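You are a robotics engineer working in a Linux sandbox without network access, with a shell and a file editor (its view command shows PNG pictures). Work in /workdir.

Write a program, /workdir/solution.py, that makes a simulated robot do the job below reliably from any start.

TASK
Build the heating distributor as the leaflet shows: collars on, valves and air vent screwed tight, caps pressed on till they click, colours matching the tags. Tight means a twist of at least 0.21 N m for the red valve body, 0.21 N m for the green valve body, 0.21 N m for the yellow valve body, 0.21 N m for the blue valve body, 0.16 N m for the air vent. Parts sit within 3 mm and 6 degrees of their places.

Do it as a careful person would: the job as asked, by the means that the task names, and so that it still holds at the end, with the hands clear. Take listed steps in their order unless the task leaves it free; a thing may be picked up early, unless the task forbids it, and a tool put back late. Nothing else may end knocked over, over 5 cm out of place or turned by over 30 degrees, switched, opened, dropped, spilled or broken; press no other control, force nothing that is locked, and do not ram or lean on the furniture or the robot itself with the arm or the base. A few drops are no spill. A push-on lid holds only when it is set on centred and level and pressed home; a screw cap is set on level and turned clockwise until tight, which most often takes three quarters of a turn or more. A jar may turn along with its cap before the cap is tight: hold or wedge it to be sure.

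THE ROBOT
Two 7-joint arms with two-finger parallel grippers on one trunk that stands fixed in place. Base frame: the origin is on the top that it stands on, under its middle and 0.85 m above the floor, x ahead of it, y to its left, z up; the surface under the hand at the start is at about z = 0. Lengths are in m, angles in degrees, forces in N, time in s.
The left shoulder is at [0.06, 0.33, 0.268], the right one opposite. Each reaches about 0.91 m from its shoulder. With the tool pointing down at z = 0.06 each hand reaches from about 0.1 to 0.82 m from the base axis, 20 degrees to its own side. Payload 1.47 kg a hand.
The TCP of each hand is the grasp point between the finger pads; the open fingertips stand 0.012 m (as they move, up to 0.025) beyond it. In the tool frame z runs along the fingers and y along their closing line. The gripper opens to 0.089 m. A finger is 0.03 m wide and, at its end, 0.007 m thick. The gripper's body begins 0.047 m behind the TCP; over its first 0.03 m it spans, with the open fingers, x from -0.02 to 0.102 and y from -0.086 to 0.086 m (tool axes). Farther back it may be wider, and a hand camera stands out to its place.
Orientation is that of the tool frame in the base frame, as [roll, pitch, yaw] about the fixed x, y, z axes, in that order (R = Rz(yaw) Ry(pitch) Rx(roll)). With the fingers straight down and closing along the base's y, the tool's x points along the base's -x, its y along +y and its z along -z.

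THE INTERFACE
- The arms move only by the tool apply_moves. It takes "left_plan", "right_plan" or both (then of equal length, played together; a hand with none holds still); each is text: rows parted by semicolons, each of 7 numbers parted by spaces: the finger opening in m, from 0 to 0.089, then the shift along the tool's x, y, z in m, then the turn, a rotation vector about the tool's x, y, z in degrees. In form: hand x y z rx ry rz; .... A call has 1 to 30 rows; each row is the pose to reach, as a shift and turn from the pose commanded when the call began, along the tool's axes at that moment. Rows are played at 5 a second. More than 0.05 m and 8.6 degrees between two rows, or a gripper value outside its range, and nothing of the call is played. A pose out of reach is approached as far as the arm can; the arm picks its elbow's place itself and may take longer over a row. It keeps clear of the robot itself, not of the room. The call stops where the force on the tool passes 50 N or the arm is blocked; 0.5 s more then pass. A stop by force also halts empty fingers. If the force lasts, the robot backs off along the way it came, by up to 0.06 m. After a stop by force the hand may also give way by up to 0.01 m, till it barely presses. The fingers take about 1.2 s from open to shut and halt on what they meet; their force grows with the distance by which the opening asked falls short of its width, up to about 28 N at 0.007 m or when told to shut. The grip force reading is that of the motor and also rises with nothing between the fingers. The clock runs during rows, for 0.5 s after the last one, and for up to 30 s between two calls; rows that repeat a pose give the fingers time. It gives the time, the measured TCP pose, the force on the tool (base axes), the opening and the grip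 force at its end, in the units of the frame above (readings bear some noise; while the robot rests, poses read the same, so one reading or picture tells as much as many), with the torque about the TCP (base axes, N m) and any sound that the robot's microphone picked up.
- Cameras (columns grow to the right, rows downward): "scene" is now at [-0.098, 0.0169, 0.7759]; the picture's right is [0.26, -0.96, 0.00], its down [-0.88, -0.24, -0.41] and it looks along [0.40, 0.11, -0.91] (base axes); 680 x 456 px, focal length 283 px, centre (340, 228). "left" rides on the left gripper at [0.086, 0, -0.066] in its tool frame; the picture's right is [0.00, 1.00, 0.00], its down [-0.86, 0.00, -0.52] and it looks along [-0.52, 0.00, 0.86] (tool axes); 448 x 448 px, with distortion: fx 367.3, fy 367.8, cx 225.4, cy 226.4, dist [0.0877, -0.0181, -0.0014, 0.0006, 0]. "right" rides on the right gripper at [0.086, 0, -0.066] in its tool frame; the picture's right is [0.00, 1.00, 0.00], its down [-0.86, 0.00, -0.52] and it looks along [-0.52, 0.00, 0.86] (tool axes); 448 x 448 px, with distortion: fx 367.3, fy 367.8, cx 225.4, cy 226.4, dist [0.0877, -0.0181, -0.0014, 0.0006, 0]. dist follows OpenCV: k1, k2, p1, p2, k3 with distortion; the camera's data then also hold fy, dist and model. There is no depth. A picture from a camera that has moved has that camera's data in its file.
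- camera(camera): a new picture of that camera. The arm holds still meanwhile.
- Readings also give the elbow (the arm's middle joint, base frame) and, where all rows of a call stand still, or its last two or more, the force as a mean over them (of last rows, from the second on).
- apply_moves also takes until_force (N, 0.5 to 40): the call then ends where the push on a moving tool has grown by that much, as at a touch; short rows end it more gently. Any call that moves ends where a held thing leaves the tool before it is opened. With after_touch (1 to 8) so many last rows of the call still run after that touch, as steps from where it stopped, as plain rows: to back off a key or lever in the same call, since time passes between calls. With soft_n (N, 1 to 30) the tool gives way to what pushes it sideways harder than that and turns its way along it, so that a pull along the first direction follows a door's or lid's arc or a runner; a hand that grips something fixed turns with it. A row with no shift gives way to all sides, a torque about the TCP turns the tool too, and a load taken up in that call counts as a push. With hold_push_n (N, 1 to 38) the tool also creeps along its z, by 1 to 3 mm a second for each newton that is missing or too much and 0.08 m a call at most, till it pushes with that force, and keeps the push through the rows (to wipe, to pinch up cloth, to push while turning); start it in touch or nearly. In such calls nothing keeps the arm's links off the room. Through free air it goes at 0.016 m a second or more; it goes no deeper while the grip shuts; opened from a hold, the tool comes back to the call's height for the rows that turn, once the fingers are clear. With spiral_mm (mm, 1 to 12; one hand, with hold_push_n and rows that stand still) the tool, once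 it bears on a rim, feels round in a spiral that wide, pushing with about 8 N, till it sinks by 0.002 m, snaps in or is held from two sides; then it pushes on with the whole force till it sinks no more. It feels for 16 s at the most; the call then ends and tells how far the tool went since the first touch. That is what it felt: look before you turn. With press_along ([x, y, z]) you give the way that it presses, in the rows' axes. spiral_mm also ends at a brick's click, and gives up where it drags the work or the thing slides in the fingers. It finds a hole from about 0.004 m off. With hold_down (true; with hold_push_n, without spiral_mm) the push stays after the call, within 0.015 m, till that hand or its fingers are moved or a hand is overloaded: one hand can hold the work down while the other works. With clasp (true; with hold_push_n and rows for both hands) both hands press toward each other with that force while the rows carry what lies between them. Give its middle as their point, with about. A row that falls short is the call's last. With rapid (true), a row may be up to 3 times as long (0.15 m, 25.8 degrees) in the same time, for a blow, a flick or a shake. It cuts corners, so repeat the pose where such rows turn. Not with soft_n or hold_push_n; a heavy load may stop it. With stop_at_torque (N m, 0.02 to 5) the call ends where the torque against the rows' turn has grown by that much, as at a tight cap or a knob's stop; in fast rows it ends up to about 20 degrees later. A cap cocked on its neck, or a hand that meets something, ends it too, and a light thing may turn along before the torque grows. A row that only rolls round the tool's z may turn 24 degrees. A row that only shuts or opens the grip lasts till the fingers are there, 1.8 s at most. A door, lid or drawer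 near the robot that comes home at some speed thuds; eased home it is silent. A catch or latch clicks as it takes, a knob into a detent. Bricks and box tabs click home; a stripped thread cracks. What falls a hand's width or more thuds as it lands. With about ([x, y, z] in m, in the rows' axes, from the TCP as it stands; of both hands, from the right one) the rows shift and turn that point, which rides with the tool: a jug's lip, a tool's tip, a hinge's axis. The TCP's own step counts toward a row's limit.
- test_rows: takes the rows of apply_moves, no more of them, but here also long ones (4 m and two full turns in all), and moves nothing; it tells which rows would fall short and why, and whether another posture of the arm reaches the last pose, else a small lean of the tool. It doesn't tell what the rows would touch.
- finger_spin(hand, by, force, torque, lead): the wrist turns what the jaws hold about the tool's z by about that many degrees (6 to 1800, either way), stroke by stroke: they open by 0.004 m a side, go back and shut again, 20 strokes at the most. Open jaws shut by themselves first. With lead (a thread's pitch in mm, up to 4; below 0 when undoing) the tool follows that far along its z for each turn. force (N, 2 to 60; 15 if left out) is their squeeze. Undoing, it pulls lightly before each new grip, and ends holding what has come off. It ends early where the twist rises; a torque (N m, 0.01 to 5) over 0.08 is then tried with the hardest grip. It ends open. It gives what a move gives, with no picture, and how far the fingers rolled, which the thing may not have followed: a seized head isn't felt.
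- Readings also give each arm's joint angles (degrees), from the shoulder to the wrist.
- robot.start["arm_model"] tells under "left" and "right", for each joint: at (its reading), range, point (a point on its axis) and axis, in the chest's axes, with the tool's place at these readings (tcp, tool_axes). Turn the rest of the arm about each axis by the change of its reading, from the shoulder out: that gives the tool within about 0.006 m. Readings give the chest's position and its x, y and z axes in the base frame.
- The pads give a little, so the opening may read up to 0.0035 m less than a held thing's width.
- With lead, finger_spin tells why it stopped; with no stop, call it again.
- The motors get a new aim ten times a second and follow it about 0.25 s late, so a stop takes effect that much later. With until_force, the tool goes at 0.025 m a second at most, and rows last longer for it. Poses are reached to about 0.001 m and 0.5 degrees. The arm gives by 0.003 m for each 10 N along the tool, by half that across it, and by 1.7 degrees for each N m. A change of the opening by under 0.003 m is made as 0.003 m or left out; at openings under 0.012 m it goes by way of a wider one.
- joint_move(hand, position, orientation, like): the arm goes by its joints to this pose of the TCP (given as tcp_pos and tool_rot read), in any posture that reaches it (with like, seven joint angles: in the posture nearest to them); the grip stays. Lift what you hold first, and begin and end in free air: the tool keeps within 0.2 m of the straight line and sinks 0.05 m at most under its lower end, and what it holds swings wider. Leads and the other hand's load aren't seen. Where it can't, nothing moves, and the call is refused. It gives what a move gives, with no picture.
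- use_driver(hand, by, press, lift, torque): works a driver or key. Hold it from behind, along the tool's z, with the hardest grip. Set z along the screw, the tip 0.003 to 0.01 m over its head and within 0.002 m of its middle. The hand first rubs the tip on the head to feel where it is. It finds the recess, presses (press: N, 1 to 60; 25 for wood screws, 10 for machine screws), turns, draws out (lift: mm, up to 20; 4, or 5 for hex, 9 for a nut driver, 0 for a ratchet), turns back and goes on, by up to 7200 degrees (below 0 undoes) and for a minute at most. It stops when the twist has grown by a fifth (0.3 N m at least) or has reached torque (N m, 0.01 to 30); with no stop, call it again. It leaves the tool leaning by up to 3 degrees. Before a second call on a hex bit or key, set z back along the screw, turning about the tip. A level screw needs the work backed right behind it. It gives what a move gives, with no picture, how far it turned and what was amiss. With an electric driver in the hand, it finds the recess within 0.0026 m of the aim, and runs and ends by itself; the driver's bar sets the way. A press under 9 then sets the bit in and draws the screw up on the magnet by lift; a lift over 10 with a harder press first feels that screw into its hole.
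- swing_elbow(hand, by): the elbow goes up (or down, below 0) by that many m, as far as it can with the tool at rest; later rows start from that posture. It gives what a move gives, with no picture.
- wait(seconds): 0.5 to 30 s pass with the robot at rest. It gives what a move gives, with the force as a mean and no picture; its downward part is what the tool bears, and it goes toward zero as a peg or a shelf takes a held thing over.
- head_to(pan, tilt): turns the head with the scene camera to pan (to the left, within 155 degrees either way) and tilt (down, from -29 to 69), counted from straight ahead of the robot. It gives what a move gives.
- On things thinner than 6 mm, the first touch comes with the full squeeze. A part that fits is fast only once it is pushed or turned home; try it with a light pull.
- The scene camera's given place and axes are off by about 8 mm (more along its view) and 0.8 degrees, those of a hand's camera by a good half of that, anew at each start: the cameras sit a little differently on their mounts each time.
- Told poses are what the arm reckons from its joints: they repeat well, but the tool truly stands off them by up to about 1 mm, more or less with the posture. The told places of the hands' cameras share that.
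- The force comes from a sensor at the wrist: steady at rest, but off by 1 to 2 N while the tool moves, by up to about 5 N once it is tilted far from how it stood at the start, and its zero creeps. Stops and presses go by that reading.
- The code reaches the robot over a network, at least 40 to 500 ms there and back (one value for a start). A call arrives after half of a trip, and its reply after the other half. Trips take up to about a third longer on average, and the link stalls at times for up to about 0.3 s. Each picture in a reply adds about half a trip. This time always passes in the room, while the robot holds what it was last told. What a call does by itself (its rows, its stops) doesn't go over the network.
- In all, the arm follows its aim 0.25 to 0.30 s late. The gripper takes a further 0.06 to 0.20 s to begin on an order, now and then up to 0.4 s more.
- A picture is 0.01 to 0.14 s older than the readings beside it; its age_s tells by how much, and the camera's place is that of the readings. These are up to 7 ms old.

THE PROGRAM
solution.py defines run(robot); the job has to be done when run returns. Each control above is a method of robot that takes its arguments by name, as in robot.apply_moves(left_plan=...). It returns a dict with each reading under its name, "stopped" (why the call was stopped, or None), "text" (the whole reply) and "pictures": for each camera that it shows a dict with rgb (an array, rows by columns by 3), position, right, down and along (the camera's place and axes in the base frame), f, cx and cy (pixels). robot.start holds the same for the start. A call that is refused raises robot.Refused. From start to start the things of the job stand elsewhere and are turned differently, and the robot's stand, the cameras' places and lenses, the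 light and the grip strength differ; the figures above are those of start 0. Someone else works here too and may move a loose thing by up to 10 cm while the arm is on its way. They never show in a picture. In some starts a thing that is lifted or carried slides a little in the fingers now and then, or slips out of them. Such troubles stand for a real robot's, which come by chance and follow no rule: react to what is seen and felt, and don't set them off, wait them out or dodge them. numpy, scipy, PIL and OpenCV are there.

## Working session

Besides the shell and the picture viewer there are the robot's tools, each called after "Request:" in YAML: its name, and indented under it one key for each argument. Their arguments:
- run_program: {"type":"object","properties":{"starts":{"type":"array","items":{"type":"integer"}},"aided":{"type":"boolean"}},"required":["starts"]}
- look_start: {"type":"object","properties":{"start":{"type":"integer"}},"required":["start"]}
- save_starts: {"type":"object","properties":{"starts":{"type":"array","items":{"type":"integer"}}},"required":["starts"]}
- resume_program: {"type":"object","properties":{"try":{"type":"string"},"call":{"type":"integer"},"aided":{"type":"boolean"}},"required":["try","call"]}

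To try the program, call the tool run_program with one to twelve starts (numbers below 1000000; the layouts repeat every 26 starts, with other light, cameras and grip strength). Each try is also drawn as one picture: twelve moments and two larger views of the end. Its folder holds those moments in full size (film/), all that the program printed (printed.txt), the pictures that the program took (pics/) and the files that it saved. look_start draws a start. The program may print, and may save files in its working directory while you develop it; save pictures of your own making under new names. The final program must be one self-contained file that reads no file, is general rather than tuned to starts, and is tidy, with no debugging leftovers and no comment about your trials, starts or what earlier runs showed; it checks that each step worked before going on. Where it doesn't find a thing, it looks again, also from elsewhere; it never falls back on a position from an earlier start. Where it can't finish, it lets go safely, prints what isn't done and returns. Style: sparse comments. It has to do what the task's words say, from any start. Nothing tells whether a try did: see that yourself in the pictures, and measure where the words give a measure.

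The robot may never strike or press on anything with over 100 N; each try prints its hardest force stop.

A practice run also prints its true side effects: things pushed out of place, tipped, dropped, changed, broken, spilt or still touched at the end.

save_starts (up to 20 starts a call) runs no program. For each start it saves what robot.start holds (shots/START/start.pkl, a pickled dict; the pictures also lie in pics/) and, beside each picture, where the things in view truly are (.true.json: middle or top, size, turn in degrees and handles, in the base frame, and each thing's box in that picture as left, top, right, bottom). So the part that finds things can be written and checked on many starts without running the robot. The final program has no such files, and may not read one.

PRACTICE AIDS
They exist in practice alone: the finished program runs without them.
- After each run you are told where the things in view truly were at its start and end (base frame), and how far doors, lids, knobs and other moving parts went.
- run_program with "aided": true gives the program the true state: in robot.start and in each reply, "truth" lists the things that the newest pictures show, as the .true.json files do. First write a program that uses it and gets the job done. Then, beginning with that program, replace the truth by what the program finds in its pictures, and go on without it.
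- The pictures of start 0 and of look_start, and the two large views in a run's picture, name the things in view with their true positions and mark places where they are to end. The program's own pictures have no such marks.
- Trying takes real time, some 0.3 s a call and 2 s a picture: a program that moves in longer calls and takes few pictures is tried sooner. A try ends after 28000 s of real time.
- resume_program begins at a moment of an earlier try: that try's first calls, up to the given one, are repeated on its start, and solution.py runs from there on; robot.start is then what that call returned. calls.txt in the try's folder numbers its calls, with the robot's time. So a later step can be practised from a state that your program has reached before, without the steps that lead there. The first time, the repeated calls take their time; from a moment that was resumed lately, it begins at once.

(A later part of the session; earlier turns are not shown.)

```bash
cd /workdir && cat src/e_see.py src/f_find.py
```

```text
# ---------------------------------------------------------------- pictures


def nudge(x):
    """A pose from a shift and a rotation vector in degrees."""
    return Pose(x[:3], turn(x[3:6], 1))


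def ramp(value, none, full):
    return np.clip((value - none) / (full - none), 0, 1)


class Mount:
    """How a hand's camera truly sits, against its told place."""

    def __init__(self):
        self.fix, self.measured = Pose(), False


class View:
    def __init__(self, picture, mount):
        self.mount, self.rgb = mount, picture["rgb"]
        axes = np.array([picture[name] for name in ("right", "down", "along")]).T
        self.told = Pose(picture["position"], Rotation.from_matrix(axes).as_matrix())
        self.focal, self.centre = vec(picture["f"], picture.get("fy", picture["f"])), vec(picture["cx"], picture["cy"])
        self.dist = np.array(picture.get("dist", np.zeros(5)), float)
        self.free = np.zeros(self.rgb.shape[:2], np.uint8)
        self.free[3:-3, 3:-3] = 1

    @property
    def pose(self):
        return self.told @ self.mount.fix

    @cached_property
    def edges(self):
        """Edge strength against that round about, as a vector at twice the angle of the edge's normal."""
        image = cv2.GaussianBlur(self.rgb.astype(np.float32), (0, 0), 0.7)
        image = image @ np.float32([[0.33, 1.2, 0.5], [0.34, -1.2, 0.5], [0.33, 0, -1]])
        gx, gy = (cv2.Sobel(image, -1, *order, scale=0.125) for order in ((1, 0), (0, 1)))
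        xx, xy, yy = (cv2.GaussianBlur((a * b).sum(2), (0, 0), 0.6) for a, b in ((gx, gx), (gx, gy), (gy, gy)))
        level = cv2.GaussianBlur(xx + yy, (0, 0), 4) + 2 * np.median(xx + yy) + 0.5
        return np.float32(np.dstack([xx - yy, 2 * xy]) / level[..., None])

    @cached_property
    def paints(self):
        """How much each pixel looks like each paint, from 0 to 1."""
        image = cv2.GaussianBlur(self.rgb, (0, 0), 0.9)
        size = int(self.scale(self.on_plane(self.centre, 0)) * 0.08 / 8) * 2 + 1
        ground = cv2.resize(cv2.medianBlur(image[::4, ::4].copy(), int(np.clip(size, 9, 61))), image.shape[1::-1])
        (hue, strength, light), (_, ground_strength, ground_light) = (
            cv2.split(cv2.cvtColor((np.float32(i) + 3) / 258, cv2.COLOR_RGB2HSV)) for i in (image, ground))
        shade = np.log(light / ground_light)

        def coloured(middle, width, weakest):
            return ramp(np.abs(wrap(hue - middle)), width + 8, width) * ramp(strength, weakest, weakest + 0.12)

        gold = coloured(46, 11, 0.22)
        glare = ramp(light, 0.88, 0.97) * ramp(np.abs(hue - 52), 30, 20) * ramp(strength, 0.04, 0.14)
        differs = np.maximum(ramp(np.abs(shade), 0.08, 0.25), ramp(ground_strength - strength, 0.04, 0.11))
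        return dict(red=coloured(-4, 11, 0.17), green=coloured(145, 22, 0.14), blue=coloured(222, 10, 0.3),
                    yellow=gold, brass=np.maximum(gold, glare),
                    black=ramp(shade, -0.15, -0.45) * ramp(strength, 0.42, 0.3), steel=differs * ramp(strength, 0.32, 0.22))

    def pixels(self, local):
        """Where points given in the camera's frame show."""
        xy = (local[..., :2] / np.maximum(local[..., 2:], 0.01)).clip(-1.2, 1.2)
        x, y, (k1, k2, p1, p2, k3) = xy[..., 0], xy[..., 1], self.dist
        r = x * x + y * y
        g = 1 + r * (k1 + r * (k2 + r * k3))
        bent = np.stack([x * g + 2 * p1 * x * y + p2 * (r + 2 * x * x), y * g + 2 * p2 * x * y + p1 * (r + 2 * y * y)], -1)
        return bent * self.focal + self.centre

    def project(self, points):
        return self.pixels(self.pose.inverse(points))

    def on_plane(self, uv, z):
        xy = cv2.undistortPoints(((uv - self.centre) / self.focal).reshape(1, 1, 2), np.eye(3), self.dist)
        pose = self.pose
        ray = pose.R @ np.r_[xy.ravel(), 1]
        return pose.p + ray * (z - pose.p[2]) / min(ray[2], -0.05)

    def scale(self, point):
        """Pixels to the metre at the point."""
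        return self.focal[0] / max(self.pose.inverse(point)[2], 0.03)

    def block(self, balls):
        """Marks what lies behind these balls as unseen."""
        local = self.pose.inverse(balls[:, :3])
        for uv, depth, radius in zip(self.pixels(local), local[:, 2], balls[:, 3]):
            if depth > 0.03 and np.abs(uv - self.centre).max() < 400:
                cv2.circle(self.free, tuple(map(int, uv)), int(1.15 * self.focal[0] * radius / depth + 5), 0, -1)

    def shows(self, uv):
        return sample(self.free, uv, cv2.INTER_NEAREST) > 0


def sample(image, uv, method=cv2.INTER_LINEAR):
    grid = np.float32(uv if uv.ndim == 3 else uv[:, None])
    values = cv2.remap(image, grid, None, method)
    return values if uv.ndim == 3 else values[:, 0]


def edge_profiles(view, shape, local, offsets):
    """The shape's visible edge points and, across each, how much the picture looks like such an edge."""
    points, steps = shape.outline(local.inverse.p)
    uv = view.pixels(local(points))
    tangent = view.pixels(local(points + steps)) - uv
    length = np.linalg.norm(tangent, axis=1)
    keep = view.shows(uv) & (length > 0.3) if len(uv) else []
    if np.sum(keep) < 5:
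        return None
    points, uv, normal = points[keep], uv[keep], unit(tangent[keep])[:, ::-1] * (1, -1)
    across = uv[:, None] + offsets[:, None] * normal[:, None]
    double = np.c_[normal[:, 0] ** 2 - normal[:, 1] ** 2, 2 * normal[:, 0] * normal[:, 1]]
    response = np.einsum("nkj,nj->nk", sample(view.edges, across), double).clip(0) * view.shows(across)
    return points, uv, normal, np.minimum(length[keep], 6) / 6, response


def fit(shape, views, place, spread, blurs, start=None):
    """Lays the shape's edges on those of the views; place(x) is its pose in each camera's frame."""
    spread = np.array(spread, float)
    x = np.zeros(len(spread)) if start is None else np.array(start, float)
    for blur in blurs:
        offsets = np.linspace(-1, 1, 29) * (3 * blur + 1)
        poses, probes = place(x), [place(x + 0.01 * d) for d in np.diag(spread)]
        slopes, weights, responses = [], [], []
        for i, view in enumerate(views):
            found = edge_profiles(view, shape, poses[i], offsets)
            if found:
                points, uv, normal, weight, response = found
                slopes.append(np.stack([((view.pixels(p[i](points)) - uv) * normal).sum(1) * 100 for p in probes], 1))
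                weights.append(weight)
                responses.append(response ** 2)
        if not slopes:
            break
        J, weight, response = map(np.concatenate, (slopes, weights, responses))
        step = np.zeros(len(x))
        for _ in range(6):
            window = np.exp(-0.5 * ((offsets - (J @ step)[:, None]) / blur) ** 2) + 1e-9
            mass = (window * response).sum(1) + 1e-9
            trust = weight * mass / (mass + 0.7 * window.sum(1)) / (blur ** 2 + 1) * 0.3
            aim = (window * response) @ offsets / mass
            step = np.linalg.solve(J.T @ (J * trust[:, None]) + np.eye(len(x)), J.T @ (trust * aim) - x / spread)
        x = x + step * spread
    return x


def agreement(shape, view, pose):
    """The share of the shape's visible edges that the picture bears out."""
    found = edge_profiles(view, shape, view.pose.inverse @ pose, vec(-0.6, 0, 0.6))
    return np.average(np.minimum(found[4].max(1) / 1.5, 1), weights=found[3]) if found else 0.0


def stencil(prisms, pose, project):
    """The corner of the patch that the prisms cover, and where each paint shows in it."""
    corners = [pose(prism.corners) for prism in prisms]
    drawn = np.split(project(np.vstack(corners)), np.cumsum([len(c) for c in corners])[:-1])
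    corner = np.floor(np.vstack(drawn).min(0)).astype(int)
    patch = np.zeros(np.ceil(np.vstack(drawn).max(0) - corner + 1).astype(int)[::-1], np.uint8)
    paints = sorted({prism.paint for prism in prisms})
    for i in np.argsort([c[:, 2].max() for c in corners]):
        hull = cv2.convexHull(np.int32((drawn[i] - corner) * 16))
        cv2.fillConvexPoly(patch, hull, paints.index(prisms[i].paint) + 1, shift=4)
    return corner, {paint: np.float32(patch == i + 1) for i, paint in enumerate(paints)}


def window(image, corner, size):
    """A piece of the image, filled up with zeros beyond its borders."""
    return cv2.warpAffine(image, np.float32([[1, 0, -corner[0]], [0, 1, -corner[1]]]), tuple(map(int, size)), flags=cv2.INTER_NEAREST)


def peaks(image, apart, least, most):
    image, found = image.copy(), []
    while len(found) < most:
        _, height, _, where = cv2.minMaxLoc(image)
        if height < least:
            break
        found.append(vec(*where))
        cv2.circle(image, where, int(apart), float(least) - 1, -1)
    return found
# ---------------------------------------------------------------- finding things

WORK_X, WORK_Y = (0.03, 0.47), (-0.85, 1.0)
TRAY_HALF, TRAY_FLOOR, TRAY_RIM = vec(0.145, 0.09), 0.004, 0.012


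def tray_rims():
    (x, y), rims = TRAY_HALF, []
    for side in (-1, 1):
        rims += [(vec(-x + 0.008, side * (y - 0.002) - 0.002, 0), vec(x - 0.008, side * (y - 0.002) + 0.002, TRAY_RIM)),
                 (vec(side * (x - 0.002) - 0.002, -y + 0.008, 0), vec(side * (x - 0.002) + 0.002, y - 0.008, TRAY_RIM))]
    return rims


TRAY = Shape([slab("tray", *rim) for rim in tray_rims()])


def on_table(x, y, yaw):
    return Pose((x, y, 0), turn(Z, yaw))


def fit_flat(shape, views, pose, blurs, spread=(0.008, 0.008, 3)):
    """The pose, shifted and turned on the table to fit the views."""
    x = fit(shape, views, lambda x: [v.pose.inverse @ pose @ on_table(*x) for v in views], spread, blurs)
    return pose @ on_table(*x)


class Plan:
    """The work area as a map, laid together from several views."""

    STEP = 0.003

    def __init__(self, z):
        xs, ys = (np.arange(low - 0.17, high + 0.17, self.STEP) for low, high in (WORK_X, WORK_Y))
        self.grid = np.dstack([*np.meshgrid(xs, ys), np.full((len(ys), len(xs)), z)])

    def lay(self, views, layer):
        total, count = 0, 1e-3
        for view in views:
            uv = view.project(self.grid)
            seen = np.float32(view.shows(uv))[..., None]
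            total, count = total + layer(view, uv) * seen, count + seen
        return np.float32(total / count)

    def matches(self, layers, template, yaws, most):
        """The best places of a template, which is drawn for each yaw about its own middle."""
        found = []
        for yaw in yaws:
            drawn = template(yaw)
            score = cv2.matchTemplate(layers, drawn, cv2.TM_CCORR)
            for u, v in peaks(score, 0.04 / self.STEP, 0, most):
                middle = self.grid[int(v) + len(drawn) // 2, int(u) + len(drawn) // 2]
                found.append((score[int(v), int(u)], on_table(*middle[:2], yaw)))
        return [pose for _, pose in sorted(found, key=lambda entry: -entry[0])]


def distinct(poses, most, apart, degrees):
    kept = []
    for pose in poses:
        if all(flat_distance(pose.p, k.p) > apart or np.linalg.norm(rotvec(pose.R.T @ k.R)) > degrees for k in kept):
            kept.append(pose)
            if len(kept) == most:
                break
    return kept


def viewing(views, point, margin=230):
    return [v for v in views if np.abs(v.project(point) - v.centre).max() < margin]


def find_bar(shape, views):
    """The bar's likeliest pose in these views, and how well it fits."""
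    plan, size = Plan(TUBE_Z), 113

    def layer(view, uv):
        paints = view.paints
        tags = np.max([paints[colour] for colour in ("red", "green", "blue")], 0)
        return sample(cv2.GaussianBlur(np.dstack([paints["brass"] - 0.35, tags - 0.15]), (0, 0), 1.5), uv)

    def template(yaw):
        corner, masks = stencil(shape.solid, on_table(0, 0, yaw), lambda p: p[:, :2] / plan.STEP + size // 2)
        tags = sum(mask for paint, mask in masks.items() if paint in COLOURS)
        brass, tags, whole = (window(mask, -corner, (size, size)) for mask in (masks["brass"], tags, sum(masks.values())))
        around = cv2.dilate(whole, np.ones((11, 11))) - whole
        return np.dstack([brass - around * brass.sum() / around.sum(), 2 * tags])

    best = (None, 0)
    for pose in distinct(plan.matches(plan.lay(views, layer), template, range(0, 360, 5), 2), 5, 0.03, 25):
        near = viewing(views, pose.p, 300)
        if near:
            pose = fit_flat(shape, near, pose, (9, 6, 4, 3, 2, 1.5), (0.015, 0.015, 5))
            quality = max(agreement(shape, v, fit_flat(shape, [v], pose, (3, 2, 1.2))) for v in near)
            best = max(best, (pose, quality), key=lambda entry: entry[1])
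    return best


def find_trays(views):
    plan, size = Plan(0.008), 121

    def layer(view, uv):
        picture = View(dict(rgb=sample(cv2.GaussianBlur(view.rgb, (0, 0), 1), uv), position=np.zeros(3),
                            right=X, down=Y, along=Z, f=1, cx=0, cy=0), None)
        return picture.edges / (1 + np.linalg.norm(picture.edges, axis=2, keepdims=True))

    def template(yaw):
        drawn, R = np.zeros((size, size, 2), np.float32), turn(Z, yaw)[:2, :2]
        corners = (vec((1, 1), (-1, 1), (-1, -1), (1, -1)) * (TRAY_HALF - 0.002)) @ R.T / plan.STEP + size // 2
        for a, b in zip(corners, np.roll(corners, 1, 0)):
            double = np.radians(2 * bearing(b - a) + 180)
            cv2.line(drawn, np.int32(a * 16), np.int32(b * 16), (np.cos(double), np.sin(double)), 2, shift=4)
        return cv2.GaussianBlur(drawn, (0, 0), 0.8)

    trays = []
    for pose in distinct(plan.matches(plan.lay(views, layer), template, range(0, 180, 3), 3), 5, 0.12, 360):
        near = viewing(views, pose.p, 300)
        if near:
            pose = fit_flat(TRAY, near, pose, (4, 3, 2, 1.5, 1.2))
            trays.append((np.mean([agreement(TRAY, v, pose) for v in viewing(near, pose.p) or near]), pose))
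    return sorted(trays, key=lambda entry: -entry[0])


def resting(kind):
    """The ways a part can rest with its middle over the origin, each with the yaws that look different."""
    middle = Pose((0, 0, -kind.height / 2))
    ways = [(Pose(), [0])]
    if kind is not COLLAR:
        ways.append((Pose((0, 0, kind.width / 2), turn(Y, 90)) @ middle, range(0, 360, 15)))
    return ways


class Part:
    def __init__(self, kind, pose, merit=0.0):
        self.kind, self.pose, self.merit, self.doubt, self.failures = kind, pose, merit, 0, 0

    @property
    def middle(self):
        return self.pose((0, 0, self.kind.height / 2))

    @property
    def upright(self):
        return self.pose.axis[2] > 0.9

    def solids(self):
        return [cylinder(width / (1.8 if more[:1] == [6] else 2), z0, z1, self.pose) for _, width, z0, z1, *more in self.kind.pieces]


def judge(view, kind, pose, evidence):
    """The part at this pose, with the merit that the picture gives it; None where it doesn't bear it out."""
    corner, masks = stencil(kind.shape.solid, pose, view.project)
    size = next(iter(masks.values())).shape[::-1]
    area = sum(mask.sum() for mask in masks.values())
    seen = (window(evidence["open"], corner, size) * sum(masks.values())).sum() / area
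    gains = {paint: (window(evidence[paint], corner, size) * mask).sum() for paint, mask in masks.items()}
    painted, outlined = sum(gains.values()) / area, agreement(kind.shape, view, pose)
    part = Part(kind, pose, (painted + 2 * (outlined - 0.4)) * area / (0.03 * view.scale(pose.p)) ** 2)
    f = edge_profiles(view, kind.shape, view.pose.inverse @ pose, vec(0))
    inner = cv2.erode(sum(masks.values()), np.ones((3, 3)), borderValue=0)
    L = 0
    if f:
        pts, st = kind.shape.outline(pose.inverse(view.pose.p))
        a, b = view.project(pose(pts)), view.project(pose(pts + st))
        L = np.linalg.norm(b - a, axis=1).sum() / view.scale(pose.p) * 10
        for u, w in zip(a - corner, b - corner):
            cv2.line(inner, np.int32(1.5 * u - 0.5 * w + 0.5), np.int32(0.5 * u + 0.5 * w + 0.5), 0, 4)
    clutter = (window(np.float32(np.minimum(np.linalg.norm(view.edges, axis=2), 2) ** 2), corner, size) * inner).sum() / (inner.sum() + 10)
    part.info = (seen, painted, outlined, gains[kind.colour] / masks[kind.colour].sum() if kind.colour else 1, L, clutter, area / (0.03 * view.scale(pose.p)) ** 2, agreement(kind.tip, view, pose))
    return part


def find_part(view, kind, spot, floor, evidence):
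    """The best pose for a part of this kind near a spot in the picture."""
    centre = view.on_plane(spot, 0.02)
    centre[2] = floor(centre)
    reach, guesses = int(0.022 * view.scale(centre)), []
    for way, yaws in resting(kind):
        for yaw in yaws:
            pose = Pose(centre, turn(Z, yaw)) @ way
            corner, masks = stencil(kind.shape.solid, pose, view.project)
            score = sum(cv2.matchTemplate(window(evidence[paint], corner - reach, np.add(mask.shape[::-1], 2 * reach)), mask, cv2.TM_CCORR)
                        for paint, mask in masks.items())
            _, height, _, shift = cv2.minMaxLoc(score)
            middle = Part(kind, pose).middle
            moved = view.on_plane(view.project(middle) + shift - reach, middle[2])
            moved[2] += floor(moved) - centre[2]
            guesses.append((height, pose + (moved - middle)))
    least = -0.1 * (0.03 * view.scale(centre)) ** 2
    standing = [pose for height, pose in guesses if pose.axis[2] > 0.5 and height > 2 * least]
    lying = [pose for height, pose in sorted(guesses, key=lambda guess: -guess[0]) if abs(pose.axis[2]) < 0.5 and height > least]
    parts = []
    for guess in standing + distinct(lying, 2, 1, 50):
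        middle, lying = Part(kind, guess).middle, abs(guess.axis[2]) < 0.5
        faceted = kind is VENT or kind.sort == "valve"
        for roll in (0, 30) if faceted and (kind is VENT or not lying) else (0,):
            def place(x):
                return Pose(middle + (x[0], x[1], 0), turn(Z, x[2])) @ (guess + -middle) @ Pose(R=turn(Z, roll + x[3]))

            blur = view.scale(middle) * 0.002
            x = fit(kind.shape, [view], lambda x: [view.pose.inverse @ place(x)], (0.004, 0.004, 12 if lying else 0.1, 15 if faceted else 0.1),
                    (max(blur, 2), max(0.7 * blur, 1.5), 1.3, 1))
            parts.append(judge(view, kind, place(x), evidence))
    return parts


def find_parts(view, kinds, floor, taken):
    """The loose parts of these kinds that show, leaving out what the prisms in taken cover."""
    visible = view.free.copy()
    for prism in taken:
        cv2.fillConvexPoly(visible, cv2.convexHull(np.int32(view.project(prism))), 0)
    visible = np.float32(cv2.erode(visible, np.ones((5, 5))))
    evidence = {paint: (2 * likeness - 1) * visible for paint, likeness in view.paints.items()} | {"open": visible}
    size = max(int(0.022 * view.scale(view.on_plane(view.centre, 0.02))), 3)
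    found = []
    for kind in kinds:
        paint = kind.colour or kind.pieces[0][0]
        span = int(1.35 * size) if kind is COLLAR else size
        near, wide = (cv2.blur(view.paints[paint] * visible, (n, n)) for n in (span, 4 * size))
        for spot in peaks(near - wide, 1.3 * size, 0.15, 10 if kind.colour in (None, "yellow") else 4):
            if WORK_X[0] < view.on_plane(spot, 0.02)[0] < WORK_X[1]:
                found += find_part(view, kind, spot, floor, evidence)
    return sorted(filter(None, found), key=lambda part: -part.merit)
```

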